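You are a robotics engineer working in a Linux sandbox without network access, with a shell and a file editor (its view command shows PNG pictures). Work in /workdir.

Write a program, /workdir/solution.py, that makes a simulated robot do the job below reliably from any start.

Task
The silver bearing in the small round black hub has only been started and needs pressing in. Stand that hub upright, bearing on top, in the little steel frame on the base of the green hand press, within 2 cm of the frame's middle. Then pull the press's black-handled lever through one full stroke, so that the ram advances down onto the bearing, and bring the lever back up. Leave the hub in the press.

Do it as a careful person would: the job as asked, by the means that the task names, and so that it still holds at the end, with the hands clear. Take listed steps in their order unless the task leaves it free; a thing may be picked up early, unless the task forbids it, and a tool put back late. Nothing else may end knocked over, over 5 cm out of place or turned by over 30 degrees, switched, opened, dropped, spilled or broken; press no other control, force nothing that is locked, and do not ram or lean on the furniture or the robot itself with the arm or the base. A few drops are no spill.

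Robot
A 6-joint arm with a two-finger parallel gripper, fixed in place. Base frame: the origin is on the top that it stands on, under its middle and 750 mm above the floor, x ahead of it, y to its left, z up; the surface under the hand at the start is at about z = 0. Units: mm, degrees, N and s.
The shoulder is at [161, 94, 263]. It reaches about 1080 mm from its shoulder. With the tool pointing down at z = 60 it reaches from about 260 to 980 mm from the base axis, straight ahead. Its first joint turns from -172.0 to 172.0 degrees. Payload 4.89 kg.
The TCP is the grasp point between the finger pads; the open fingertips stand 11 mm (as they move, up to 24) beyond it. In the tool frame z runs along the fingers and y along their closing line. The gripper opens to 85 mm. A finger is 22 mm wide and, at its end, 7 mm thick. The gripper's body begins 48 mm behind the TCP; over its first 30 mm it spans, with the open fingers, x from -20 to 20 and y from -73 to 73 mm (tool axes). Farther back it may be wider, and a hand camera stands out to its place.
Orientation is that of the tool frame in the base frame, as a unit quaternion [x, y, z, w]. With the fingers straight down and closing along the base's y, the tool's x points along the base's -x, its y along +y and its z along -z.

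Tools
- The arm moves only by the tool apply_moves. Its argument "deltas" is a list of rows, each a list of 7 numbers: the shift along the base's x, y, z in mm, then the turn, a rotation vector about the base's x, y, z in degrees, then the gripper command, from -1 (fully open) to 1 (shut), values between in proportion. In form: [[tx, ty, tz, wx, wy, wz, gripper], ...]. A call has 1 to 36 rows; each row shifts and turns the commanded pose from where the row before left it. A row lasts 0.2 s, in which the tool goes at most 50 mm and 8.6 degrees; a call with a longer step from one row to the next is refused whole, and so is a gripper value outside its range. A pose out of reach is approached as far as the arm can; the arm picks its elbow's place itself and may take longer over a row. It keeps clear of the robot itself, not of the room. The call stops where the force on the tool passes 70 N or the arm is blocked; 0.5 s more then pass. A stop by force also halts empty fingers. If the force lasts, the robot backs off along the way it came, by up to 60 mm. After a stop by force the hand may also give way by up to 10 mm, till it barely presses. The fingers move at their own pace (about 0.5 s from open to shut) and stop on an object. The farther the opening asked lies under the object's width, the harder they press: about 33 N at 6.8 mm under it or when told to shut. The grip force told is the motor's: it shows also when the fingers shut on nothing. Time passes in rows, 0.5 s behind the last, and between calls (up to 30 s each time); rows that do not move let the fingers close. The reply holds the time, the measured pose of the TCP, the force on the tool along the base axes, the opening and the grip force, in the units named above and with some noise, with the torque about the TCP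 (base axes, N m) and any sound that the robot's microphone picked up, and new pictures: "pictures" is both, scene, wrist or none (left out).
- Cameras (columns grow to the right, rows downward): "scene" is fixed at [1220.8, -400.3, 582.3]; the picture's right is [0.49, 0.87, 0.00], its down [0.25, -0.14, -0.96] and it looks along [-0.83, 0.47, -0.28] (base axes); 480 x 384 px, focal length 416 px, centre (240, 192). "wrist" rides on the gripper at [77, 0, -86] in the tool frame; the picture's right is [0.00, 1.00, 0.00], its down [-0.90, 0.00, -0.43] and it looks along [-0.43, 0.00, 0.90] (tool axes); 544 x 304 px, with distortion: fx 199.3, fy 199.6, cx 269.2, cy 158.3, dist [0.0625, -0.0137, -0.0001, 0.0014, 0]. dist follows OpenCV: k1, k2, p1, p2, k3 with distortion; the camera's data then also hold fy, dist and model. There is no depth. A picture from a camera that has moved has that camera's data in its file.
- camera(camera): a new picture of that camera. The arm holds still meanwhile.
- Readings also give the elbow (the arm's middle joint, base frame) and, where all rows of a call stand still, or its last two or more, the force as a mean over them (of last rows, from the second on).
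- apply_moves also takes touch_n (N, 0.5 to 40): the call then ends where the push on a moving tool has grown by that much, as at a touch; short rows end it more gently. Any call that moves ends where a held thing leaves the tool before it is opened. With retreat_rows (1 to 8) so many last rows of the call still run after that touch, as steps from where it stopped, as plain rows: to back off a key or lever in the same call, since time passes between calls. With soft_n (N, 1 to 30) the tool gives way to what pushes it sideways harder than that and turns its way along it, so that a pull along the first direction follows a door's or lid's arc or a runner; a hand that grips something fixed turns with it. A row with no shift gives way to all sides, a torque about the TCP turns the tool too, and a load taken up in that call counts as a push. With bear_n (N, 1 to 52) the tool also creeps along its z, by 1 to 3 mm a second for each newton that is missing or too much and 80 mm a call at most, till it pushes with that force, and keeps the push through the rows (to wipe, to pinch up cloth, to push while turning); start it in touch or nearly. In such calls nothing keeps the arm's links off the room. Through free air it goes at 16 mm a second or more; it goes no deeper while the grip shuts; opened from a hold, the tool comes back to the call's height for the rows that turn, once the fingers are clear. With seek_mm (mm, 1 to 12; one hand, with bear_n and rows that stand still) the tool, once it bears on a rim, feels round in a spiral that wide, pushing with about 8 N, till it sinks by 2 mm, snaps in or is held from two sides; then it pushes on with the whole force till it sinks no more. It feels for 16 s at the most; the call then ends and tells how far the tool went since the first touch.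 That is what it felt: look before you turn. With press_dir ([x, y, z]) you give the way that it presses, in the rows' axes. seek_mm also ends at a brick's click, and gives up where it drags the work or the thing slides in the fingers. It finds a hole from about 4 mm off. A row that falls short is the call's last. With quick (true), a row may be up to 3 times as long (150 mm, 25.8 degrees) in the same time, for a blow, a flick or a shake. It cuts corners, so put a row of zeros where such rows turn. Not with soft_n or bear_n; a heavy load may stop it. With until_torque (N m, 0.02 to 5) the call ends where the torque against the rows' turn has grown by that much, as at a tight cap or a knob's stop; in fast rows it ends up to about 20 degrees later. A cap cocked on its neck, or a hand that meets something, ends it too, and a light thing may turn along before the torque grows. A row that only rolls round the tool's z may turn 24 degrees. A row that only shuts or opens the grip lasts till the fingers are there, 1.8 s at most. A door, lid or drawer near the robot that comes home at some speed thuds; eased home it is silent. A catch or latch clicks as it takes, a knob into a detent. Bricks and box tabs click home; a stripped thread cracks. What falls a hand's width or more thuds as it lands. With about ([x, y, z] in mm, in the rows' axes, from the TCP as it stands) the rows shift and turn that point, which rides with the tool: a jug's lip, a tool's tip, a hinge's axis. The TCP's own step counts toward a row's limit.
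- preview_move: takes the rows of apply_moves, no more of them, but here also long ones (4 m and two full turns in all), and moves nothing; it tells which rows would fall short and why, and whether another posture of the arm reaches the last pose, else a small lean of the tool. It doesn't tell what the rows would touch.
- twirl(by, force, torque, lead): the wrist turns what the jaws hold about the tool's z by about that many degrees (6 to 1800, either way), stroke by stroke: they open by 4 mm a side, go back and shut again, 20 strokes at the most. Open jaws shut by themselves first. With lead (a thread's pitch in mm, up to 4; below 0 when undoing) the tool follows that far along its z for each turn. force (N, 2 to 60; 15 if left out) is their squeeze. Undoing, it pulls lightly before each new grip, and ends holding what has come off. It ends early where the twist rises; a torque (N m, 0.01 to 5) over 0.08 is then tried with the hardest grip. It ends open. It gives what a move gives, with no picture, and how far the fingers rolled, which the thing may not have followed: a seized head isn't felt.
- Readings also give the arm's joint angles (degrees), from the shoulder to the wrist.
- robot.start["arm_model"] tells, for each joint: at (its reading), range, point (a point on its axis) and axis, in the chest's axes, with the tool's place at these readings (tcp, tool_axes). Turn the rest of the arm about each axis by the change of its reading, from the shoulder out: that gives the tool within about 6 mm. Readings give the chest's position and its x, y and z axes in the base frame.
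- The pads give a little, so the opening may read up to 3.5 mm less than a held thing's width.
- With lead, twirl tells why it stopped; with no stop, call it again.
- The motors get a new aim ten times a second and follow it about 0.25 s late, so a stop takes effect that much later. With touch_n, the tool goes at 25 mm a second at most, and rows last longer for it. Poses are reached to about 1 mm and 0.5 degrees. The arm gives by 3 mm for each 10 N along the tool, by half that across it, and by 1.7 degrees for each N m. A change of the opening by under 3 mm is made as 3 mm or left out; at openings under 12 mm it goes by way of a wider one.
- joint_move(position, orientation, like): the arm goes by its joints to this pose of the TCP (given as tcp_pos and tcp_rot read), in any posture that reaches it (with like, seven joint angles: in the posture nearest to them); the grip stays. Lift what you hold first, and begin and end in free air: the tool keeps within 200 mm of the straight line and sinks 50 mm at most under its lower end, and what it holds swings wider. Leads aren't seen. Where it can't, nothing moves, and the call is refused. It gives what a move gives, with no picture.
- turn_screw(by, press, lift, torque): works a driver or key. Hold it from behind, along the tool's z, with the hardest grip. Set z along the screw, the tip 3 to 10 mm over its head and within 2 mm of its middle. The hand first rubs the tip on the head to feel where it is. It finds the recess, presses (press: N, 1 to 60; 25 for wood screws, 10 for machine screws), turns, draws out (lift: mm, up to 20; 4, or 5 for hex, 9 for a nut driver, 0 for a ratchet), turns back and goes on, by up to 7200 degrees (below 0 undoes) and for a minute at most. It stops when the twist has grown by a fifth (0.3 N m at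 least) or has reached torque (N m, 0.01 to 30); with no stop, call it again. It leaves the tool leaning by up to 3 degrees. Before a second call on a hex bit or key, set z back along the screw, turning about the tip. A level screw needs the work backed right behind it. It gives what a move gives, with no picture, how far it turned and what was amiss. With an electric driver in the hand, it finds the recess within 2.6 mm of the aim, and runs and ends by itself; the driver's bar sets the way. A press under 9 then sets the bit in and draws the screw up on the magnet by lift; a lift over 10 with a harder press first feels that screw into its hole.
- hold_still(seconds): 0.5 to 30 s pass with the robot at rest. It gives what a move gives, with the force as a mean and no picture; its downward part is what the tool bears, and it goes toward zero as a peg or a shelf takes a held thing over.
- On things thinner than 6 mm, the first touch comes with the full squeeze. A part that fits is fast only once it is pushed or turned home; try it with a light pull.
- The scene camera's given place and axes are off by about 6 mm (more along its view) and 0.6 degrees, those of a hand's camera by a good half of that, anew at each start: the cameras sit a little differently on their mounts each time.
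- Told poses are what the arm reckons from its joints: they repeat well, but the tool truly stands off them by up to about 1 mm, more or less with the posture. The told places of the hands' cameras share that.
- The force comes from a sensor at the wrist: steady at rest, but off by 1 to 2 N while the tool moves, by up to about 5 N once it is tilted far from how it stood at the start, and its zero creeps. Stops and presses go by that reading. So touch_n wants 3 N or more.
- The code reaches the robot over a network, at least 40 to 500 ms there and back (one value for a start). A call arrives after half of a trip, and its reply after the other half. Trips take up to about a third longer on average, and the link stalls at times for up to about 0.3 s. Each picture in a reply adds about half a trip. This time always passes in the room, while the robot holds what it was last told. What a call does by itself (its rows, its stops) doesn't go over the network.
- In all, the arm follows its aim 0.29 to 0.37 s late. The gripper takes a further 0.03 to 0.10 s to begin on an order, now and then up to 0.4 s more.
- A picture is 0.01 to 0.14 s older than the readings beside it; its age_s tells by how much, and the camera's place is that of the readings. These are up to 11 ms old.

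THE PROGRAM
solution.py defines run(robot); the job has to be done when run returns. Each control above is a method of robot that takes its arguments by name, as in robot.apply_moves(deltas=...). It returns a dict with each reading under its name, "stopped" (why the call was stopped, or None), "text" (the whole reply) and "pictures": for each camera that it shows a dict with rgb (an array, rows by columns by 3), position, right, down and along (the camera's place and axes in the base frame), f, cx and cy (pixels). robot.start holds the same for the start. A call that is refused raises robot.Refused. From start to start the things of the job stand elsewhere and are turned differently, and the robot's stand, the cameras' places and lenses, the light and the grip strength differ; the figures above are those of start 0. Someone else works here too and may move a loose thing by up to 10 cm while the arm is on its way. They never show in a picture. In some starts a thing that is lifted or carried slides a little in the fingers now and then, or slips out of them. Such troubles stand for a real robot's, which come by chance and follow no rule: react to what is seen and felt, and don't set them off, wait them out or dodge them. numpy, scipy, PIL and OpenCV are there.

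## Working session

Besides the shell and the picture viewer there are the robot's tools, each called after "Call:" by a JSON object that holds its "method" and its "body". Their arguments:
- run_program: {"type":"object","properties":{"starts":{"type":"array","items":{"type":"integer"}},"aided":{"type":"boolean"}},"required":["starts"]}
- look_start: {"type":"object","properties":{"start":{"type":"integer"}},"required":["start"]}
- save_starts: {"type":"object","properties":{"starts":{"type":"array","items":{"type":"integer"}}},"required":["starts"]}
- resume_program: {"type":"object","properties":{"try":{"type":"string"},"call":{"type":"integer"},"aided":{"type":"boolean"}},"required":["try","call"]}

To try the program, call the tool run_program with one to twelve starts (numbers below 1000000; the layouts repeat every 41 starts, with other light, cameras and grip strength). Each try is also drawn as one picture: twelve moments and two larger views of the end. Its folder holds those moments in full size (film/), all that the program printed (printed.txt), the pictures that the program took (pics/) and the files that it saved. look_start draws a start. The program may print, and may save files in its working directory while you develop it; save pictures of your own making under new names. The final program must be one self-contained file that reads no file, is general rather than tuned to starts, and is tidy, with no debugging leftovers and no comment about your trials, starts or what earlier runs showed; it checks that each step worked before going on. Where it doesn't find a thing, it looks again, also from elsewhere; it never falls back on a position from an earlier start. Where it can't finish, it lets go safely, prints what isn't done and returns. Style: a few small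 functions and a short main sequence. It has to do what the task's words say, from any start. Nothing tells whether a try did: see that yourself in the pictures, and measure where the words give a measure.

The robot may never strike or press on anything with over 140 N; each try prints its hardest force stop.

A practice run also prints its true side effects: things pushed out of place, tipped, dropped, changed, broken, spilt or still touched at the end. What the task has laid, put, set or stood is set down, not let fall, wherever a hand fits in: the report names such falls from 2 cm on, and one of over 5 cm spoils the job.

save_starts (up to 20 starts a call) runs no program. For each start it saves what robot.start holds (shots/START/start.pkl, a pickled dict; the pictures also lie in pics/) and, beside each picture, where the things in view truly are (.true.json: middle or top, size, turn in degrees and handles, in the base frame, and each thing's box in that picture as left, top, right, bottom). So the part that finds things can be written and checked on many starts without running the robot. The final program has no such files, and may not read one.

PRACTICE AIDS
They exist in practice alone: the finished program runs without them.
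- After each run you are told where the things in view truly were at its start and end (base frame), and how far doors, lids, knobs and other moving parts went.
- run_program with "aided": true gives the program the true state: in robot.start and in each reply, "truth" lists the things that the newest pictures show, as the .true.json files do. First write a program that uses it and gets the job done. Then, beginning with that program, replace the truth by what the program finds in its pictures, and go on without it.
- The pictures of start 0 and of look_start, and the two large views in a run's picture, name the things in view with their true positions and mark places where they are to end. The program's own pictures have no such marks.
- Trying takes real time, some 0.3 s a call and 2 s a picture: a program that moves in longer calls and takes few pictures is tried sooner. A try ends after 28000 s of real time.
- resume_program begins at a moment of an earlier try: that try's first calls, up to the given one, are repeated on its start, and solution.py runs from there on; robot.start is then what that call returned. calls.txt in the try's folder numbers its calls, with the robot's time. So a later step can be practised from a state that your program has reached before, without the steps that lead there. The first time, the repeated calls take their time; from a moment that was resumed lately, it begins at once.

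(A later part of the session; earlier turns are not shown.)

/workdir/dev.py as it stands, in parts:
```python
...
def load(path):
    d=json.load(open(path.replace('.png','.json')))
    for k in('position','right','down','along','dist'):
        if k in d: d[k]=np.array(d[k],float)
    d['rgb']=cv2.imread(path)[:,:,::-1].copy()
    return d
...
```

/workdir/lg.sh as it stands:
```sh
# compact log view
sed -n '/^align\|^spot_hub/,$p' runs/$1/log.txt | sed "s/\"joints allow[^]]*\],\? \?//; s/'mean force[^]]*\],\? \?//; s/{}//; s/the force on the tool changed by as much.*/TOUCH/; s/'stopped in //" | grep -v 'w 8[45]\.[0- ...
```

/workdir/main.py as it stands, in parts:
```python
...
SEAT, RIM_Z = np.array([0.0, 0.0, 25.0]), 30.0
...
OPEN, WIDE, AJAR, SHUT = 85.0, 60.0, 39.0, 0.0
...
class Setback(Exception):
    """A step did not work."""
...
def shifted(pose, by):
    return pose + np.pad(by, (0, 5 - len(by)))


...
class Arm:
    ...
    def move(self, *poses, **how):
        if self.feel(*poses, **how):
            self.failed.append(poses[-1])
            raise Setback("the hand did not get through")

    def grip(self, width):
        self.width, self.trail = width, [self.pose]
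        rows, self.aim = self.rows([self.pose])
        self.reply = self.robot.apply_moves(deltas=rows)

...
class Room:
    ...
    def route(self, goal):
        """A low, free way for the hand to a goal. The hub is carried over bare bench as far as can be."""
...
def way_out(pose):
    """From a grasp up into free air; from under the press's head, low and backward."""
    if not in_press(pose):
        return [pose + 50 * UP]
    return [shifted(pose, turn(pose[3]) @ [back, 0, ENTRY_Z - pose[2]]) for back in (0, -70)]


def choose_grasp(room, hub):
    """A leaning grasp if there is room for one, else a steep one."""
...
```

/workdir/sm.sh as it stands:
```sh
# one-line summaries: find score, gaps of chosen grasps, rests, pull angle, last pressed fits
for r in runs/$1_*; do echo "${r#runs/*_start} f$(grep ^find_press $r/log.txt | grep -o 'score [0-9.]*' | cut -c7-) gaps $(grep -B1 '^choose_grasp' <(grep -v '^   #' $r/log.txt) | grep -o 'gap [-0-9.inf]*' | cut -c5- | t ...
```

Call:
{"method": "run_program", "body": {"starts": [2072,2074,2877,2879,2882,2883,2884,2886,2889,2891,2898,2899], "aided": true}}

```text
start 2072: the program ran to its end; ended at 241 s after 210 calls; force stops 0; side effects: none; picture: runs/021_start2072/film.png
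truly, at the start (base frame, mm): red-dot spindle hub middle [549.0, -297.0, 11.0], turned -6.0 degrees; press anvil top [500.0, -370.0, 25.0], turned -90.0 degrees; press lever middle [567.0, -410.0, 326.0], turned to -0.0 degrees (shut 0.0, open 110.0)
truly, at the end (base frame, mm): red-dot spindle hub middle [502.0, -370.0, 36.0], turned 14.0 degrees; press anvil top [500.0, -370.0, 25.0], turned -90.0 degrees; press lever middle [567.0, -410.0, 326.0], turned to -0.0 degrees (shut 0.0, open 110.0); press ram middle [500.0, -370.0, 165.0], slid to 0.0 (shut 0.0, open 50.0); lid middle [486.0, -485.0, 41.0], turned -90.0 degrees; white spacer middle [399.0, -438.0, 18.0], turned -90.0 degrees; alcohol pad middle [276.0, -600.0, 7.0], turned -90.0 degrees; board brush middle [210.0, -570.0, 17.0], turned -90.0 degrees; parts tub middle [486.0, -485.0, 21.0], turned -90.0 degrees; white spacer middle [420.0, -401.0, 18.0], turned -90.0 degrees; white spacer middle [408.0, -359.0, 18.0], turned -90.0 degrees; red-dot hub bearing middle [502.0, -370.0, 43.0], slid to 6.6 (shut 0.0, open 7.0); white spacer middle [429.0, -336.0, 18.0], turned -90.0 degrees; white spacer middle [404.0, -298.0, 18.0], turned -90.0 degrees; curing box drawer middle [538.0, -720.0, 34.0], slid to 0.0 (shut 0.0, open 170.0); white spacer middle [418.0, -272.0, 18.0], turned -90.0 degrees
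truly, parts that move: press lever turns from 0 (shut) to 110 (open) degrees: -0 at the start, -0 to 99.7 on the way, -0 at the end; press ram slides from 0 (shut) to 50 (open) mm: 0 at the start, 0 to 43.5 on the way, 0 at the end; curing box drawer slides from 0 (shut) to 170 (open) mm: 0 at the start, 0 to 0 on the way, 0 at the end; curing box start button slides from 0 (shut) to 4 (open) mm: -0 at the start, -0 to -0 on the way, -0 at the end; red-dot hub bearing slides from 0 (shut) to 7 (open) mm: 0 at the start, 0 to 6.6 on the way, 6.6 at the end; colour dial turns from 0 (shut) to 200 (open) degrees: 0 at the start, 0 to 0 on the way, 0 at the end
Setback: the fingers lost their hold.
Done: the hub stands in the press, its bearing is pressed in and the lever is up.

start 2074: the program ran to its end; ended at 215 s after 151 calls; force stops 0; side effects: none; picture: runs/021_start2074/film.png
truly, at the start (base frame, mm): red-dot spindle hub middle [310.0, -244.0, 11.0], turned 83.0 degrees; press anvil top [500.0, -370.0, 25.0], turned -90.0 degrees; press lever middle [567.0, -410.0, 326.0], turned to -0.0 degrees (shut 0.0, open 110.0)
truly, at the end (base frame, mm): red-dot spindle hub middle [498.0, -371.0, 36.0], turned -15.0 degrees; press anvil top [500.0, -370.0, 25.0], turned -90.0 degrees; press lever middle [567.0, -410.0, 326.0], turned to -0.0 degrees (shut 0.0, open 110.0); lid middle [435.0, -485.0, 41.0], turned -90.0 degrees; press ram middle [500.0, -370.0, 165.0], slid to 0.0 (shut 0.0, open 50.0); white spacer middle [348.0, -438.0, 18.0], turned -90.0 degrees; alcohol pad middle [276.0, -600.0, 7.0], turned -90.0 degrees; white spacer middle [369.0, -401.0, 18.0], turned -90.0 degrees; board brush middle [210.0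, -570.0, 17.0], turned -90.0 degrees; white spacer middle [357.0, -359.0, 18.0], turned -90.0 degrees; red-dot hub bearing middle [498.0, -371.0, 43.0], slid to 6.6 (shut 0.0, open 7.0); white spacer middle [378.0, -336.0, 18.0], turned -90.0 degrees; white spacer middle [353.0, -298.0, 18.0], turned -90.0 degrees; curing box drawer middle [538.0, -720.0, 34.0], slid to 0.0 (shut 0.0, open 170.0); white spacer middle [367.0, -272.0, 18.0], turned -90.0 degrees; lamp head middle [315.0, -165.0, 28.0], turned -87.0 degrees
truly, parts that move: press lever turns from 0 (shut) to 110 (open) degrees: -0 at the start, -0 to 99.8 on the way, -0 at the end; press ram slides from 0 (shut) to 50 (open) mm: 0 at the start, 0 to 43.5 on the way, 0 at the end; curing box drawer slides from 0 (shut) to 170 (open) mm: 0 at the start, 0 to 0 on the way, 0 at the end; curing box start button slides from 0 (shut) to 4 (open) mm: -0 at the start, -0 to -0 on the way, -0 at the end; red-dot hub bearing slides from 0 (shut) to 7 (open) mm: 0 at the start, 0 to 6.6 on the way, 6.6 at the end; colour dial turns from 0 (shut) to 200 (open) degrees: 0 at the start, 0 to 0 on the way, 0 at the end
Done: the hub stands in the press, its bearing is pressed in and the lever is up.

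start 2877: the program ran to its end; ended at 195 s after 151 calls; force stops 0; side effects: none; picture: runs/021_start2877/film.png
truly, at the start (base frame, mm): red-dot spindle hub middle [310.0, -258.0, 11.0], turned -174.0 degrees; press anvil top [500.0, -370.0, 25.0], turned -90.0 degrees; press lever middle [567.0, -410.0, 326.0], turned to -0.0 degrees (shut 0.0, open 110.0); press ram middle [500.0, -370.0, 165.0], slid to 0.0 (shut 0.0, open 50.0)
truly, at the end (base frame, mm): red-dot spindle hub middle [498.0, -369.0, 36.0], turned 105.0 degrees; press anvil top [500.0, -370.0, 25.0], turned -90.0 degrees; press lever middle [567.0, -410.0, 326.0], turned to -0.0 degrees (shut 0.0, open 110.0); lid middle [440.0, -485.0, 41.0], turned -90.0 degrees; press ram middle [500.0, -370.0, 165.0], slid to 0.0 (shut 0.0, open 50.0); white spacer middle [353.0, -438.0, 18.0], turned -90.0 degrees; parts tub middle [440.0, -485.0, 21.0], turned -90.0 degrees; alcohol pad middle [276.0, -600.0, 7.0], turned -90.0 degrees; white spacer middle [374.0, -401.0, 18.0], turned -90.0 degrees; board brush middle [210.0, -570.0, 17.0], turned -90.0 degrees; white spacer middle [362.0, -359.0, 18.0], turned -90.0 degrees; red-dot hub bearing middle [498.0, -369.0, 43.0], slid to 6.6 (shut 0.0, open 7.0); white spacer middle [383.0, -336.0, 18.0], turned -90.0 degrees; white spacer middle [358.0, -298.0, 18.0], turned -90.0 degrees; curing box drawer middle [538.0, -720.0, 34.0], slid to 0.0 (shut 0.0, open 170.0); white spacer middle [372.0, -272.0, 18.0], turned -90.0 degrees
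truly, parts that move: press lever turns from 0 (shut) to 110 (open) degrees: -0 at the start, -0 to 99.7 on the way, -0 at the end; press ram slides from 0 (shut) to 50 (open) mm: 0 at the start, 0 to 43.5 on the way, 0 at the end; curing box drawer slides from 0 (shut) to 170 (open) mm: 0 at the start, 0 to 0 on the way, 0 at the end; curing box start button slides from 0 (shut) to 4 (open) mm: -0 at the start, -0 to -0 on the way, -0 at the end; red-dot hub bearing slides from 0 (shut) to 7 (open) mm: 0 at the start, 0 to 6.6 on the way, 6.6 at the end; colour dial turns from 0 (shut) to 200 (open) degrees: 0 at the start, 0 to 0 on the way, 0 at the end
Done: the hub stands in the press, its bearing is pressed in and the lever is up.

start 2879: the program ran to its end; ended at 160 s after 137 calls; force stops 0; side effects: none; picture: runs/021_start2879/film.png
truly, at the start (base frame, mm): red-dot spindle hub middle [319.0, -330.0, 11.0], turned -90.0 degrees; press anvil top [500.0, -370.0, 25.0], turned -90.0 degrees; press lever middle [567.0, -410.0, 326.0], turned to -0.0 degrees (shut 0.0, open 110.0); press ram middle [500.0, -370.0, 165.0], slid to 0.0 (shut 0.0, open 50.0)
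truly, at the end (base frame, mm): red-dot spindle hub middle [501.0, -370.0, 36.0], turned -180.0 degrees; press anvil top [500.0, -370.0, 25.0], turned -90.0 degrees; press lever middle [567.0, -410.0, 326.0], turned to -0.0 degrees (shut 0.0, open 110.0); lid middle [444.0, -485.0, 41.0], turned -90.0 degrees; press ram middle [500.0, -370.0, 165.0], slid to 0.0 (shut 0.0, open 50.0); white spacer middle [357.0, -438.0, 18.0], turned -90.0 degrees; parts tub middle [444.0, -485.0, 21.0], turned -90.0 degrees; alcohol pad middle [276.0, -600.0, 7.0], turned -90.0 degrees; white spacer middle [378.0, -401.0, 18.0], turned -90.0 degrees; board brush middle [210.0, -570.0, 17.0], turned -90.0 degrees; white spacer middle [366.0, -359.0, 18.0], turned -90.0 degrees; red-dot hub bearing middle [501.0, -370.0, 43.0], slid to 6.6 (shut 0.0, open 7.0); white spacer middle [387.0, -336.0, 18.0], turned -90.0 degrees; white spacer middle [362.0, -298.0, 18.0], turned -90.0 degrees; curing box drawer middle [538.0, -720.0, 34.0], slid to 0.0 (shut 0.0, open 170.0); white spacer middle [376.0, -272.0, 18.0], turned -90.0 degrees
truly, parts that move: press lever turns from 0 (shut) to 110 (open) degrees: -0 at the start, -0 to 99.8 on the way, -0 at the end; press ram slides from 0 (shut) to 50 (open) mm: 0 at the start, 0 to 43.5 on the way, 0 at the end; curing box drawer slides from 0 (shut) to 170 (open) mm: 0 at the start, 0 to 0 on the way, 0 at the end; curing box start button slides from 0 (shut) to 4 (open) mm: -0 at the start, -0 to -0 on the way, -0 at the end; red-dot hub bearing slides from 0 (shut) to 7 (open) mm: 0 at the start, 0 to 6.6 on the way, 6.6 at the end; colour dial turns from 0 (shut) to 200 (open) degrees: 0 at the start, 0 to 0 on the way, 0 at the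 end
Done: the hub stands in the press, its bearing is pressed in and the lever is up.

start 2882: the program ran to its end; ended at 161 s after 137 calls; force stops 0; side effects: none; picture: runs/021_start2882/film.png
truly, at the start (base frame, mm): red-dot spindle hub middle [418.0, -366.0, 11.0], turned -83.0 degrees; press anvil top [500.0, -370.0, 25.0], turned -90.0 degrees; press lever middle [567.0, -410.0, 326.0], turned to -0.0 degrees (shut 0.0, open 110.0)
truly, at the end (base frame, mm): red-dot spindle hub middle [498.0, -370.0, 36.0], turned -171.0 degrees; press anvil top [500.0, -370.0, 25.0], turned -90.0 degrees; press lever middle [567.0, -410.0, 326.0], turned to -0.0 degrees (shut 0.0, open 110.0); lid middle [434.0, -485.0, 41.0], turned -90.0 degrees; press ram middle [500.0, -370.0, 165.0], slid to 0.0 (shut 0.0, open 50.0); white spacer middle [347.0, -438.0, 18.0], turned -90.0 degrees; parts tub middle [434.0, -485.0, 21.0], turned -90.0 degrees; alcohol pad middle [276.0, -600.0, 7.0], turned -90.0 degrees; white spacer middle [368.0, -401.0, 18.0], turned -90.0 degrees; board brush middle [210.0, -570.0, 17.0], turned -90.0 degrees; white spacer middle [356.0, -359.0, 18.0], turned -90.0 degrees; red-dot hub bearing middle [498.0, -370.0, 43.0], slid to 6.6 (shut 0.0, open 7.0); white spacer middle [377.0, -336.0, 18.0], turned -90.0 degrees; white spacer middle [352.0, -298.0, 18.0], turned -90.0 degrees; curing box drawer middle [538.0, -720.0, 34.0], slid to 0.0 (shut 0.0, open 170.0); white spacer middle [366.0, -272.0, 18.0], turned -90.0 degrees
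truly, parts that move: press lever turns from 0 (shut) to 110 (open) degrees: -0 at the start, -0 to 99.8 on the way, -0 at the end; press ram slides from 0 (shut) to 50 (open) mm: 0 at the start, 0 to 43.5 on the way, 0 at the end; red-dot hub bearing slides from 0 (shut) to 7 (open) mm: 0 at the start, 0 to 6.6 on the way, 6.6 at the end; curing box drawer slides from 0 (shut) to 170 (open) mm: 0 at the start, 0 to 0 on the way, 0 at the end; curing box start button slides from 0 (shut) to 4 (open) mm: -0 at the start, -0 to -0 on the way, -0 at the end; colour dial turns from 0 (shut) to 200 (open) degrees: 0 at the start, 0 to 0 on the way, 0 at the end
Done: the hub stands in the press, its bearing is pressed in and the lever is up.

start 2883: the program ran to its end; ended at 232 s after 217 calls; force stops 0; side effects: none; picture: runs/021_start2883/film.png
truly, at the start (base frame, mm): red-dot spindle hub middle [317.0, -358.0, 11.0], turned 7.0 degrees; press anvil top [500.0, -370.0, 25.0], turned -90.0 degrees; press lever middle [567.0, -410.0, 326.0], turned to -0.0 degrees (shut 0.0, open 110.0)
truly, at the end (base frame, mm): red-dot spindle hub middle [497.0, -369.0, 36.0], turned -105.0 degrees; press anvil top [500.0, -370.0, 25.0], turned -90.0 degrees; press lever middle [567.0, -410.0, 326.0], turned to -0.0 degrees (shut 0.0, open 110.0); lid middle [437.0, -485.0, 41.0], turned -90.0 degrees; press ram middle [500.0, -370.0, 165.0], slid to 0.0 (shut 0.0, open 50.0); white spacer middle [350.0, -438.0, 18.0], turned -90.0 degrees; parts tub middle [437.0, -485.0, 21.0], turned -90.0 degrees; alcohol pad middle [276.0, -600.0, 7.0], turned -90.0 degrees; white spacer middle [371.0, -401.0, 18.0], turned -90.0 degrees; board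 brush middle [210.0, -570.0, 17.0], turned -90.0 degrees; white spacer middle [359.0, -359.0, 18.0], turned -90.0 degrees; red-dot hub bearing middle [497.0, -369.0, 43.0], slid to 6.6 (shut 0.0, open 7.0); white spacer middle [380.0, -336.0, 18.0], turned -90.0 degrees; white spacer middle [355.0, -298.0, 18.0], turned -90.0 degrees; white spacer middle [369.0, -272.0, 18.0], turned -90.0 degrees; curing box drawer middle [538.0, -720.0, 34.0], slid to 0.0 (shut 0.0, open 170.0)
truly, parts that move: press lever turns from 0 (shut) to 110 (open) degrees: -0 at the start, -0 to 99.8 on the way, -0 at the end; press ram slides from 0 (shut) to 50 (open) mm: 0 at the start, 0 to 43.5 on the way, 0 at the end; red-dot hub bearing slides from 0 (shut) to 7 (open) mm: 0 at the start, 0 to 6.6 on the way, 6.6 at the end; curing box drawer slides from 0 (shut) to 170 (open) mm: 0 at the start, 0 to 0 on the way, 0 at the end; curing box start button slides from 0 (shut) to 4 (open) mm: -0 at the start, -0 to -0 on the way, -0 at the end; colour dial turns from 0 (shut) to 200 (open) degrees: 0 at the start, 0 to 0 on the way, 0 at the end
Setback: the hub is not where it was seen.
Done: the hub stands in the press, its bearing is pressed in and the lever is up.

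start 2884: the program ran to its end; ended at 225 s after 204 calls; force stops 0; side effects: none; picture: runs/021_start2884/film.png
truly, at the start (base frame, mm): red-dot spindle hub middle [470.0, -26.0, 11.0], turned 53.0 degrees; press anvil top [615.0, 92.0, 25.0], turned -45.0 degrees; press lever middle [691.0, 112.0, 326.0], turned to -0.0 degrees (shut 0.0, open 110.0)
truly, at the end (base frame, mm): red-dot spindle hub middle [615.0, 92.0, 36.0], turned -36.0 degrees; press anvil top [615.0, 92.0, 25.0], turned -45.0 degrees; press lever middle [691.0, 112.0, 326.0], turned to -0.0 degrees (shut 0.0, open 110.0); lid middle [656.0, -29.0, 41.0], turned -45.0 degrees; press ram middle [615.0, 92.0, 165.0], slid to 0.0 (shut 0.0, open 50.0); white spacer middle [561.0, -58.0, 18.0], turned -45.0 degrees; parts tub middle [656.0, -29.0, 21.0], turned -45.0 degrees; alcohol pad middle [620.0, -229.0, 7.0], turned -45.0 degrees; white spacer middle [550.0, -17.0, 18.0], turned -45.0 degrees; board brush middle [552.0, -254.0, 17.0], turned -45.0 degrees; white spacer middle [512.0, 4.0, 18.0], turned -45.0 degrees; red-dot hub bearing middle [615.0, 92.0, 43.0], slid to 6.6 (shut 0.0, open 7.0); white spacer middle [511.0, 36.0, 18.0], turned -45.0 degrees; sponge middle [637.0, -346.0, 15.0]; white spacer middle [466.0, 45.0, 18.0], turned -45.0 degrees; curing box drawer middle [890.0, -128.0, 34.0], slid to 0.0 (shut 0.0, open 170.0)
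truly, parts that move: press lever turns from 0 (shut) to 110 (open) degrees: -0 at the start, -0 to 99.7 on the way, -0 at the end; press ram slides from 0 (shut) to 50 (open) mm: 0 at the start, 0 to 43.5 on the way, 0 at the end; red-dot hub bearing slides from 0 (shut) to 7 (open) mm: 0 at the start, 0 to 6.6 on the way, 6.6 at the end; curing box drawer slides from 0 (shut) to 170 (open) mm: 0 at the start, 0 to 0 on the way, 0 at the end; curing box start button slides from 0 (shut) to 4 (open) mm: -0 at the start, -0 to -0 on the way, -0 at the end; colour dial turns from 0 (shut) to 200 (open) degrees: 0 at the start, 0 to 0 on the way, 0 at the end
Setback: the hub is not where it was seen.
Done: the hub stands in the press, its bearing is pressed in and the lever is up.

start 2886: the program ran to its end; ended at 174 s after 137 calls; force stops 0; side effects: none; picture: runs/021_start2886/film.png
truly, at the start (base frame, mm): red-dot spindle hub middle [311.0, -330.0, 11.0], turned -90.0 degrees; press anvil top [500.0, -370.0, 25.0], turned -90.0 degrees; press lever middle [567.0, -410.0, 326.0], turned to -0.0 degrees (shut 0.0, open 110.0); press ram middle [500.0, -370.0, 165.0], slid to 0.0 (shut 0.0, open 50.0)
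truly, at the end (base frame, mm): red-dot spindle hub middle [500.0, -370.0, 36.0], turned 165.0 degrees; press anvil top [500.0, -370.0, 25.0], turned -90.0 degrees; press lever middle [567.0, -410.0, 326.0], turned to -0.0 degrees (shut 0.0, open 110.0); lid middle [434.0, -485.0, 41.0], turned -90.0 degrees; press ram middle [500.0, -370.0, 165.0], slid to 0.0 (shut 0.0, open 50.0); white spacer middle [347.0, -438.0, 18.0], turned -90.0 degrees; parts tub middle [434.0, -485.0, 21.0], turned -90.0 degrees; alcohol pad middle [276.0, -600.0, 7.0], turned -90.0 degrees; white spacer middle [368.0, -401.0, 18.0], turned -90.0 degrees; board brush middle [210.0, -570.0, 17.0], turned -90.0 degrees; white spacer middle [356.0, -359.0, 18.0], turned -90.0 degrees; red-dot hub bearing middle [500.0, -370.0, 43.0], slid to 6.6 (shut 0.0, open 7.0); white spacer middle [377.0, -336.0, 18.0], turned -90.0 degrees; sponge middle [205.0, -695.0, 15.0]; white spacer middle [352.0, -298.0, 18.0], turned -90.0 degrees; white spacer middle [366.0, -272.0, 18.0], turned -90.0 degrees
truly, parts that move: press lever turns from 0 (shut) to 110 (open) degrees: -0 at the start, -0 to 99.7 on the way, -0 at the end; press ram slides from 0 (shut) to 50 (open) mm: 0 at the start, 0 to 43.5 on the way, 0 at the end; red-dot hub bearing slides from 0 (shut) to 7 (open) mm: 0 at the start, 0 to 6.6 on the way, 6.6 at the end; curing box drawer slides from 0 (shut) to 170 (open) mm: 0 at the start, 0 to 0 on the way, 0 at the end; curing box start button slides from 0 (shut) to 4 (open) mm: -0 at the start, -0 to -0 on the way, -0 at the end; colour dial turns from 0 (shut) to 200 (open) degrees: 0 at the start, 0 to 0 on the way, 0 at the end
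Done: the hub stands in the press, its bearing is pressed in and the lever is up.

start 2889: the program ran to its end; ended at 284 s after 278 calls; force stops 0; side effects: none; picture: runs/021_start2889/film.png
truly, at the start (base frame, mm): red-dot spindle hub middle [357.0, -511.0, 11.0], turned 93.0 degrees; press anvil top [500.0, -370.0, 25.0], turned -90.0 degrees; press lever middle [567.0, -410.0, 326.0], turned to -0.0 degrees (shut 0.0, open 110.0)
truly, at the end (base frame, mm): red-dot spindle hub middle [501.0, -371.0, 36.0], turned -45.0 degrees; press anvil top [500.0, -370.0, 25.0], turned -90.0 degrees; press lever middle [567.0, -410.0, 326.0], turned to -0.0 degrees (shut 0.0, open 110.0); lid middle [449.0, -485.0, 41.0], turned -90.0 degrees; press ram middle [500.0, -370.0, 165.0], slid to 0.0 (shut 0.0, open 50.0); white spacer middle [363.0, -436.0, 18.0], turned -88.0 degrees; parts tub middle [449.0, -485.0, 21.0], turned -90.0 degrees; alcohol pad middle [276.0, -600.0, 7.0], turned -90.0 degrees; white spacer middle [383.0, -401.0, 18.0], turned -90.0 degrees; board brush middle [210.0, -570.0, 17.0], turned -90.0 degrees; white spacer middle [371.0, -359.0, 18.0], turned -90.0 degrees; red-dot hub bearing middle [501.0, -371.0, 43.0], slid to 6.6 (shut 0.0, open 7.0); white spacer middle [392.0, -336.0, 18.0], turned -90.0 degrees; white spacer middle [367.0, -298.0, 18.0], turned -90.0 degrees; curing box drawer middle [538.0, -720.0, 34.0], slid to 0.0 (shut 0.0, open 170.0); white spacer middle [381.0, -272.0, 18.0], turned -90.0 degrees
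truly, parts that move: press lever turns from 0 (shut) to 110 (open) degrees: -0 at the start, -0 to 99.7 on the way, -0 at the end; press ram slides from 0 (shut) to 50 (open) mm: 0 at the start, 0 to 43.5 on the way, 0 at the end; red-dot hub bearing slides from 0 (shut) to 7 (open) mm: 0 at the start, 0 to 6.6 on the way, 6.6 at the end; curing box drawer slides from 0 (shut) to 170 (open) mm: 0 at the start, 0 to 0 on the way, 0 at the end; curing box start button slides from 0 (shut) to 4 (open) mm: -0 at the start, -0 to -0 on the way, -0 at the end; colour dial turns from 0 (shut) to 200 (open) degrees: 0 at the start, 0 to 0 on the way, 0 at the end
Setback: the fingers lost their hold.
Setback: the fingers lost their hold.
Done: the hub stands in the press, its bearing is pressed in and the lever is up.

start 2891: the program ran to its end; ended at 183 s after 137 calls; force stops 0; side effects: none; picture: runs/021_start2891/film.png
truly, at the start (base frame, mm): red-dot spindle hub middle [317.0, -330.0, 11.0], turned -90.0 degrees; press anvil top [500.0, -370.0, 25.0], turned -90.0 degrees; press lever middle [567.0, -410.0, 326.0], turned to -0.0 degrees (shut 0.0, open 110.0)
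truly, at the end (base frame, mm): red-dot spindle hub middle [500.0, -370.0, 36.0], turned -172.0 degrees; press anvil top [500.0, -370.0, 25.0], turned -90.0 degrees; press lever middle [567.0, -410.0, 326.0], turned to -0.0 degrees (shut 0.0, open 110.0); lid middle [442.0, -485.0, 41.0], turned -90.0 degrees; press ram middle [500.0, -370.0, 165.0], slid to 0.0 (shut 0.0, open 50.0); white spacer middle [355.0, -438.0, 18.0], turned -90.0 degrees; parts tub middle [442.0, -485.0, 21.0], turned -90.0 degrees; alcohol pad middle [276.0, -600.0, 7.0], turned -90.0 degrees; white spacer middle [376.0, -401.0, 18.0], turned -90.0 degrees; board brush middle [210.0, -570.0, 17.0], turned -90.0 degrees; white spacer middle [364.0, -359.0, 18.0], turned -90.0 degrees; red-dot hub bearing middle [500.0, -370.0, 43.0], slid to 6.6 (shut 0.0, open 7.0); white spacer middle [385.0, -336.0, 18.0], turned -90.0 degrees; white spacer middle [360.0, -298.0, 18.0], turned -90.0 degrees; curing box drawer middle [538.0, -720.0, 34.0], slid to 0.0 (shut 0.0, open 170.0); white spacer middle [374.0, -272.0, 18.0], turned -90.0 degrees
truly, parts that move: press lever turns from 0 (shut) to 110 (open) degrees: -0 at the start, -0 to 99.8 on the way, -0 at the end; press ram slides from 0 (shut) to 50 (open) mm: 0 at the start, 0 to 43.5 on the way, 0 at the end; curing box drawer slides from 0 (shut) to 170 (open) mm: 0 at the start, 0 to 0 on the way, 0 at the end; red-dot hub bearing slides from 0 (shut) to 7 (open) mm: 0 at the start, 0 to 6.6 on the way, 6.6 at the end; curing box start button slides from 0 (shut) to 4 (open) mm: -0 at the start, -0 to -0 on the way, -0 at the end; colour dial turns from 0 (shut) to 200 (open) degrees: 0 at the start, 0 to 0 on the way, 0 at the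 end
Done: the hub stands in the press, its bearing is pressed in and the lever is up.

start 2898: the program ran to its end; ended at 165 s after 138 calls; force stops 0; side effects: none; picture: runs/021_start2898/film.png
truly, at the start (base frame, mm): red-dot spindle hub middle [422.0, 20.0, 11.0], turned -42.0 degrees; press anvil top [615.0, 92.0, 25.0], turned -45.0 degrees; press lever middle [691.0, 112.0, 326.0], turned to -0.0 degrees (shut 0.0, open 110.0); motor clamp pads middle [347.0, 503.0, 168.0], slid to -0.0 (shut 0.0, open 4.0); motor clamp middle [358.0, 514.0, 163.0], turned to 95.0 degrees (shut 0.0, open 95.0); motor clamp catch middle [254.0, 410.0, 107.0], slid to -0.0 (shut 0.0, open 9.0)
truly, at the end (base frame, mm): red-dot spindle hub middle [614.0, 91.0, 36.0], turned -57.0 degrees; press anvil top [615.0, 92.0, 25.0], turned -45.0 degrees; press lever middle [691.0, 112.0, 326.0], turned to -0.0 degrees (shut 0.0, open 110.0); lid middle [656.0, -29.0, 41.0], turned -45.0 degrees; press ram middle [615.0, 92.0, 165.0], slid to 0.0 (shut 0.0, open 50.0); white spacer middle [561.0, -58.0, 18.0], turned -45.0 degrees; parts tub middle [656.0, -29.0, 21.0], turned -45.0 degrees; alcohol pad middle [620.0, -229.0, 7.0], turned -45.0 degrees; white spacer middle [550.0, -17.0, 18.0], turned -45.0 degrees; board brush middle [552.0, -254.0, 17.0], turned -45.0 degrees; white spacer middle [512.0, 4.0, 18.0], turned -45.0 degrees; red-dot hub bearing middle [614.0, 91.0, 43.0], slid to 6.6 (shut 0.0, open 7.0); white spacer middle [511.0, 36.0, 18.0], turned -45.0 degrees; white spacer middle [466.0, 45.0, 18.0], turned -45.0 degrees; white spacer middle [457.0, 73.0, 18.0], turned -45.0 degrees; curing box drawer middle [890.0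, -128.0, 34.0], slid to 0.0 (shut 0.0, open 170.0)
truly, parts that move: press lever turns from 0 (shut) to 110 (open) degrees: -0 at the start, -0 to 99.8 on the way, -0 at the end; motor clamp pads slides from 0 (shut) to 4 (open) mm: -0 at the start, -0 to -0 on the way, -0 at the end; motor clamp turns from 0 (shut) to 95 (open) degrees: 95 at the start, 95 to 95 on the way, 95 at the end; motor clamp catch slides from 0 (shut) to 9 (open) mm: -0 at the start, -0 to -0 on the way, -0 at the end; press ram slides from 0 (shut) to 50 (open) mm: 0 at the start, 0 to 43.5 on the way, 0 at the end; curing box drawer slides from 0 (shut) to 170 (open) mm: 0 at the start, 0 to 0 on the way, 0 at the end; curing box start button slides from 0 (shut) to 4 (open) mm: -0 at the start, -0 to -0 on the way, -0 at the end; red-dot hub bearing slides from 0 (shut) to 7 (open) mm: 0 at the start, 0 to 6.6 on the way, 6.6 at the end
Done: the hub stands in the press, its bearing is pressed in and the lever is up.

start 2899: the program ran to its end; ended at 197 s after 138 calls; force stops 0; side effects: none; picture: runs/021_start2899/film.png
truly, at the start (base frame, mm): red-dot spindle hub middle [441.0, -297.0, 11.0], turned 179.0 degrees; press anvil top [500.0, -370.0, 25.0], turned -90.0 degrees; press lever middle [567.0, -410.0, 326.0], turned to -0.0 degrees (shut 0.0, open 110.0)
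truly, at the end (base frame, mm): red-dot spindle hub middle [502.0, -369.0, 36.0], turned 93.0 degrees; press anvil top [500.0, -370.0, 25.0], turned -90.0 degrees; press lever middle [567.0, -410.0, 326.0], turned to -0.0 degrees (shut 0.0, open 110.0); lid middle [440.0, -485.0, 41.0], turned -90.0 degrees; press ram middle [500.0, -370.0, 165.0], slid to 0.0 (shut 0.0, open 50.0); white spacer middle [353.0, -438.0, 18.0], turned -90.0 degrees; parts tub middle [440.0, -485.0, 21.0], turned -90.0 degrees; alcohol pad middle [276.0, -600.0, 7.0], turned -90.0 degrees; white spacer middle [374.0, -401.0, 18.0], turned -90.0 degrees; board brush middle [210.0, -570.0, 17.0], turned -90.0 degrees; white spacer middle [362.0, -359.0, 18.0], turned -90.0 degrees; red-dot hub bearing middle [502.0, -369.0, 43.0], slid to 6.6 (shut 0.0, open 7.0); white spacer middle [383.0, -336.0, 18.0], turned -90.0 degrees; white spacer middle [358.0, -298.0, 18.0], turned -90.0 degrees; curing box drawer middle [538.0, -720.0, 34.0], slid to 0.0 (shut 0.0, open 170.0); white spacer middle [372.0, -272.0, 18.0], turned -90.0 degrees
truly, parts that move: press lever turns from 0 (shut) to 110 (open) degrees: -0 at the start, -0 to 99.7 on the way, -0 at the end; press ram slides from 0 (shut) to 50 (open) mm: 0 at the start, 0 to 43.5 on the way, 0 at the end; curing box drawer slides from 0 (shut) to 170 (open) mm: 0 at the start, 0 to 0 on the way, 0 at the end; curing box start button slides from 0 (shut) to 4 (open) mm: -0 at the start, -0 to -0 on the way, -0 at the end; red-dot hub bearing slides from 0 (shut) to 7 (open) mm: 0 at the start, 0 to 6.6 on the way, 6.6 at the end; colour dial turns from 0 (shut) to 200 (open) degrees: 0 at the start, 0 to 0 on the way, 0 at the end
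Done: the hub stands in the press, its bearing is pressed in and the lever is up.
```

```bash
cd /workdir; bash lg.sh 021_start2889 all 140 | grep -v "^best\|^align" | head -36 | sed 's/ aim \[[^]]*\]//' ; bash lg.sh 021_start2072 all 140 | grep -B3 -A5 "SETBACK" | sed 's/ aim \[[^]]*\]//'; bash sm.sh 021
```

```text
spot_hub [-141,-139.5,14] 0.49
   # 66 53.1 10 at [-145,-149.7,80.9] g 0.0 F [0.6,3.8,-0.2] w 39.7  
fit_hub 1 near [-142.5,-141,0] -> [-142.1,-143.1,1.5] tilt 0.5 worth 1.01   # 67 T tilt 0)] | [-142.7,-141.3,0]
   # 68 56.2 7 at [-144.7,-151.8,31.1] g 0.0 F [-0.1,4.6,0.8] w 39.7  
   # 69 57.6 1 at [-144.8,-151.8,31.2] g 22.9 F [-0.7,4.6,1.5] w 30.1  
   # 70 59.0 3 at [-144.6,-152,81] g 22.9 F [-0.2,3.5,-0.8] w 30.1  
   # 73 60.9 10 at [-189.4,-57.4,82.1] g 18.6 F [0.8,2.3,-1.3] w 0.0  {row 5': 'the held thing left the tool; t
put_in_press SETBACK the fingers lost their hold
   # 74 62.0 1 at [-189.4,-57.3,82.1] g 0.0 F [1,2.3,-1] w 38.7  
   # 75 63.6 4 at [-189.6,-56.9,132.2] g 0.0 F [0.4,2.6,-0.8] w 38.7  
   # 77 66.1 8 at [-204.8,-211.9,286.1] g 0.1 F [0.2,1.3,-0.1] w 38.7  
spot_hub [-156,-94.5,14] 0.46   # 134 T tilt 0)] | [-152.8,-93.3,0]
   # 137 110.4 12 at [-153.7,-102.4,81.3] g 0.1 F [-0.2,3.5,0.3] w 38.7  
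fit_hub 1 near [-153,-93,0] -> [-151.6,-94.9,2.5] tilt 0.5 worth 1.07   # 138 T tilt 0)] | [-152.8,-93.3,0]
   # 139 113.6 7 at [-152.6,-103.7,31.2] g 0.2 F [-0.3,2.9,1.3] w 38.7  
   # 140 114.7 1 at [-152.6,-103.9,31.4] g 22.7 F [-0,3.5,1.8] w 30.4  
   # 141 116.1 3 at [-152.7,-104.1,81.1] g 23.3 F [0.3,3.1,0.3] w 30.4  
   # 144 118.4 17 at [-148,-116.6,81.8] g 18.4 F [-0.1,2.8,0.4] w 0.0  {row 7': 'the held thing left the tool; 
put_in_press SETBACK the fingers lost their hold
   # 145 120.1 1 at [-147.9,-116.6,81.7] g 0.0 F [-0.5,2.5,0.2] w 38.7  
   # 146 121.6 4 at [-148,-116.4,131.7] g 0.1 F [-0,2.1,-0.2] w 38.7  
   # 148 124.2 8 at [-234.2,-242.2,286.8] g 0.1 F [-0.5,1.9,-0.4] w 38.7  
spot_hub [-151.5,-100.5,14] 0.44   # 205 T tilt 0)] | [-146.8,-99.3,0]
   # 208 168.5 12 at [-149,-108,81] g 0.0 F [0.4,3.4,0] w 39.0  
fit_hub 1 near [-147,-99,0] -> [-146.1,-100.8,2.5] tilt 0.0 worth 1.07   # 209 T tilt 0)] | [-146.8,-99.3,0]
   # 210 171.7 7 at [-148.1,-109.9,31.2] g 0.0 F [-0,3,1] w 38.7  
   # 211 172.8 1 at [-148.1,-110.2,31.5] g 22.9 F [-0.3,2.9,1.4] w 30.4  
   # 212 174.2 3 at [-148.2,-109.7,81.2] g 22.7 F [0.2,4.1,0.3] w 30.4  
   # 215 178.4 16 at [-80,0.4,82.1] g 23.2 F [-0.6,0.6,-0.4] w 30.1  
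   # 216 182.0 7 at [-9.8,0.1,81.5] g 22.7 F [-0.7,1.7,0.4] w 30.1  
   # 217 183.1 2 at [-9.8,-0,81.5] g 22.7 F [-0.9,1.5,0.1] w 30.1  
   # 218 186.5 16 at [-9.5,-0,60.5] g 22.9 F [-0.2,0.7,0] w 30.1  {row 14': "TOUCH
lower 4.483327864915601
   # 219 188.4 6 at [-6.5,0.3,82.2] g 22.9 F [-0.3,1.2,-0.1] w 30.1  
   # 220 191.1 16 at [-6.3,-0,67.5] g 22.7 F [-0.6,0.6,0.6] w 30.1  {row 10': "TOUCH
lower 11.483327864915601
best [-153.3,32,31,0,58] gap 10.1 2510
best [-144.7,33.8,34.1,110,-10] gap 13.3 72
   # 75 75.6 14 at [-54.8,99.4,99.2] g 23.7 F [0.3,0.5,0.2] w 0.0  {row 7': 'the held thing left the tool; the co
put_aside SETBACK the fingers lost their hold
   # 76 77.2 1 at [-54.5,99.2,99.1] g 0.2 F [0.4,0.5,0.2] w 38.9  
   # 77 78.8 4 at [-55,100,149.2] g 0.1 F [-0.2,0.7,-0.6] w 38.9  
   # 79 82.7 10 at [-203.7,-211.9,286.5] g 0.0 F [-0.5,0.2,0.3] w 38.9  
spot_hub [-21,69,14] 0.45   # 136 T tilt 0)] | [-15.4,74.3,-0]
best [-21,66.4,31,50,58] gap -3.1 31
2072 f0.45 gaps -0.1 3.5 10.3 9.2 | rests 3 1 | 101.2 0.79 0.63 0.74 0.91 
2074 f0.45 gaps 4.0 9.4 9.2 | rests 0 10 12 10 10 9 13 16 8 | 101.2 0.79 0.65 0.74 0.94 
2877 f0.48 gaps 4.7 10.3 9.2 | rests -0 4 9 4 4 10 9 11 9 | 101.2 0.84 0.66 0.74 0.91 
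2879 f0.41 gaps 10.2 13.7 9.2 | rests 0 -0 | 101.2 0.84 0.63 0.80 1.02 
2882 f0.45 gaps 8.1 13.3 9.2 | rests 5 -0 | 101.2 0.80 0.64 0.77 0.99 
2883 f0.41 gaps 7.3 10.1 10.6 9.2 | rests 0 12 12 11 12 15 13 11 11 | 101.2 0.79 0.62 0.76 0.94 
2884 f0.48 gaps 7.3 8.7 13.7 9.2 | rests 0 -0 | 101.8 0.78 0.60 0.78 0.97 
2886 f0.41 gaps -2.1 9.5 9.2 | rests 5 -0 | 101.2 0.80 0.58 0.79 0.95 
2889 f0.43 gaps 7.6 9.2 7.0 9.2 7.9 9.2 | rests 4 11 4 7 7 14 14 7 | 101.2 0.86 0.63 0.82 1.03 
2891 f0.40 gaps 8.1 14.1 9.2 | rests 0 1 | 101.2 0.89 0.64 0.83 1.07 
2898 f0.40 gaps 3.3 10.3 9.2 | rests 0 -0 | 101.8 0.81 0.68 0.73 0.93 
2899 f0.48 gaps 14.4 9.7 9.2 | rests 1 -1 | 101.2 0.84 0.62 0.79 0.99 
```

```bash
cd /workdir; for s in 2074 2877 2883; do echo $s; bash lg.sh 021_start$s all 200 | awk '/^best \[-9.3,0,56/{f=1} f' | grep -v "^lower\|^best" | sed 's/ aim \[[^]]*\]//; s/{row.*TOUCH.*/T/' | awk 'NR<=2 || / T$/ || /^fit_hub/' | head -11 | cut -c1-130; done; grep -h "^lower" runs/019*/log.txt runs/020*/log.txt | awk '{printf "%.0f ",$2}'
```

```text
2074
   # 88 103.3 19 at [-79.2,0.5,82] g 27.8 F [-1.8,-1,-0.1] w 30.1  
   # 89 106.9 7 at [-9.7,0.1,82] g 28.0 F [-2.6,-0.9,0.1] w 30.1  
   # 91 111.2 16 at [-8.8,0,65.9] g 27.6 F [-1.2,-0.8,1.4] w 30.1  T
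   # 93 115.7 16 at [-6.1,-0.2,68.4] g 28.2 F [-2.2,-0.9,1.2] w 30.1  T
   # 95 120.5 16 at [-11.4,0,65.7] g 26.8 F [-2,-0.5,1.5] w 30.1  T
   # 97 125.4 16 at [-9,2.6,65.7] g 27.5 F [-1.3,-0.9,1.4] w 30.1  T
   # 99 130.4 16 at [-8.5,-2.8,65.2] g 27.7 F [-1.7,-1.2,0.7] w 30.1  T
   # 101 135.2 16 at [-3,-0,69.1] g 28.0 F [-1.6,-1.2,1.6] w 30.1  T
   # 103 139.6 16 at [-14.5,0.3,72] g 28.0 F [-2.3,-1.5,-0.2] w 30.1  T
   # 105 144.6 16 at [-9.5,-0.3,64.5] g 27.9 F [-2.1,-1.2,0.8] w 30.1  T
fit_hub 2 near [0,0,25] -> [-1.8,-0.8,25] tilt 0.0 worth 0.79   # 113 T tilt 0)] | [-2.4,-1.1,25]
2877
   # 88 86.6 19 at [-79.6,-0,81.7] g 42.9 F [1.2,-1.3,-1.2] w 30.1  
   # 89 90.2 7 at [-8.9,0.4,81.7] g 43.0 F [1,-1,-0.7] w 30.1  
   # 91 94.7 16 at [-9.3,-0.6,59.7] g 42.8 F [2.2,-0.3,1.6] w 30.1  T
   # 93 99.6 16 at [-6.3,-0.2,65.4] g 43.2 F [1.6,-1.2,0.9] w 30.1  T
   # 95 104.9 16 at [-12.1,0,59.6] g 42.6 F [1.4,-1.9,1.2] w 30.1  T
   # 97 110.4 16 at [-9.1,2.9,59.8] g 42.8 F [1.3,-1.2,1.1] w 30.1  T
   # 99 115.3 16 at [-9.1,-3.7,66.2] g 43.7 F [1.6,-2.2,0.8] w 30.1  T
   # 101 120.2 16 at [-3.2,-0.7,65.5] g 43.0 F [1.3,-1.2,1] w 30.1  T
   # 103 125.1 16 at [-15.4,0.5,66.7] g 43.1 F [2.3,-1.8,0.6] w 30.1  T
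   # 105 129.9 16 at [-10,1.1,65.4] g 42.4 F [1.5,-0.5,0.7] w 30.1  T
fit_hub 2 near [0,0,25] -> [-1.2,1,25] tilt 0.0 worth 0.84   # 113 T tilt 0)] | [-0.7,1,25]
2883
   # 154 130.7 16 at [-79.5,0.3,82.6] g 45.1 F [1.1,-2.2,-1.7] w 30.1  
   # 155 134.2 7 at [-9,0.2,82] g 44.8 F [0,-2.2,-2.5] w 30.1  
   # 157 138.1 16 at [-9.1,-0.2,67.6] g 44.5 F [0.5,-2.6,-1] w 30.1  T
   # 159 142.1 16 at [-5.7,0,68.5] g 44.6 F [0.6,-2.8,-1.1] w 30.1  T
   # 161 146.5 16 at [-12,-0.1,66.9] g 45.0 F [0.5,-3.2,0] w 30.1  T
   # 163 150.9 16 at [-8.8,3.1,67.8] g 45.0 F [0.1,-2.9,-0.4] w 30.1  T
   # 165 155.0 16 at [-9,-2.5,70.9] g 44.9 F [1,-2.7,-0.5] w 30.1  T
   # 167 159.1 16 at [-3,0.3,68.9] g 45.1 F [0.8,-2.2,-1.1] w 30.1  T
   # 169 163.8 16 at [-14.7,-0,66.7] g 44.9 F [0.4,-3.7,-0.7] w 30.1  T
   # 171 168.3 16 at [-10.5,1,66.9] g 45.0 F [1,-3.5,-0.1] w 30.1  T
fit_hub 2 near [0,0,25] -> [-2.8,1,25] tilt 0.0 worth 0.79   # 179 T tilt 0)] | [-2.6,1.8,25]
0 -0 -0 0 0 -0 0 0 -0 0 0 -0 0 -1 0 -0 1 -1 0 1 0 4 11 4 10 11 10 10 4 1 0 0 1 0 0 -0 0 0 4 -0 0 0 0 1 0 3 
```

```bash
cd /workdir; cat > test_drop.py <<'E'

# ---- test only: let go once on the way into the press
_pip=put_in_press; _done=[]
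def put_in_press(arm):
    if _done: return _pip(arm)
    _done.append(1)
    u=-72+(float(arm.robot.start['pictures']['scene']['position'][0])*137.7)%62
    print('test: opens at u',round(u))
    pose=choose_grasp(arm.room,SEAT)
    arm.move(*arm.room.route(way_out(pose)[-1]),step=25)
    arm.move(shifted(way_out(pose)[0],[u]),step=10)
    arm.grip(AJAR)
    raise Setback('test drop')
E
cat main.py wrap.py test_drop.py > solution.py; python3 - <<'E'
import json,glob
for r in sorted(glob.glob('/workdir/runs/02[01]_*')):
    p=json.load(open(r+'/pics/000_scene.json'))
    print(r[-4:],round(-72+(p['position'][0]*137.7)%62),end='; ')
E
```

```text
2052 -10; 2054 -28; 2056 -63; 2060 -20; 2062 -26; 2063 -63; 2065 -29; 2066 -66; 2068 -28; 2072 -62; 2074 -53; 2077 -32; 2072 -62; 2074 -53; 2877 -16; 2879 -63; 2882 -44; 2883 -25; 2884 -49; 2886 -62; 2889 -40; 2891 -14; 2898 -43; 2899 -16; 
```

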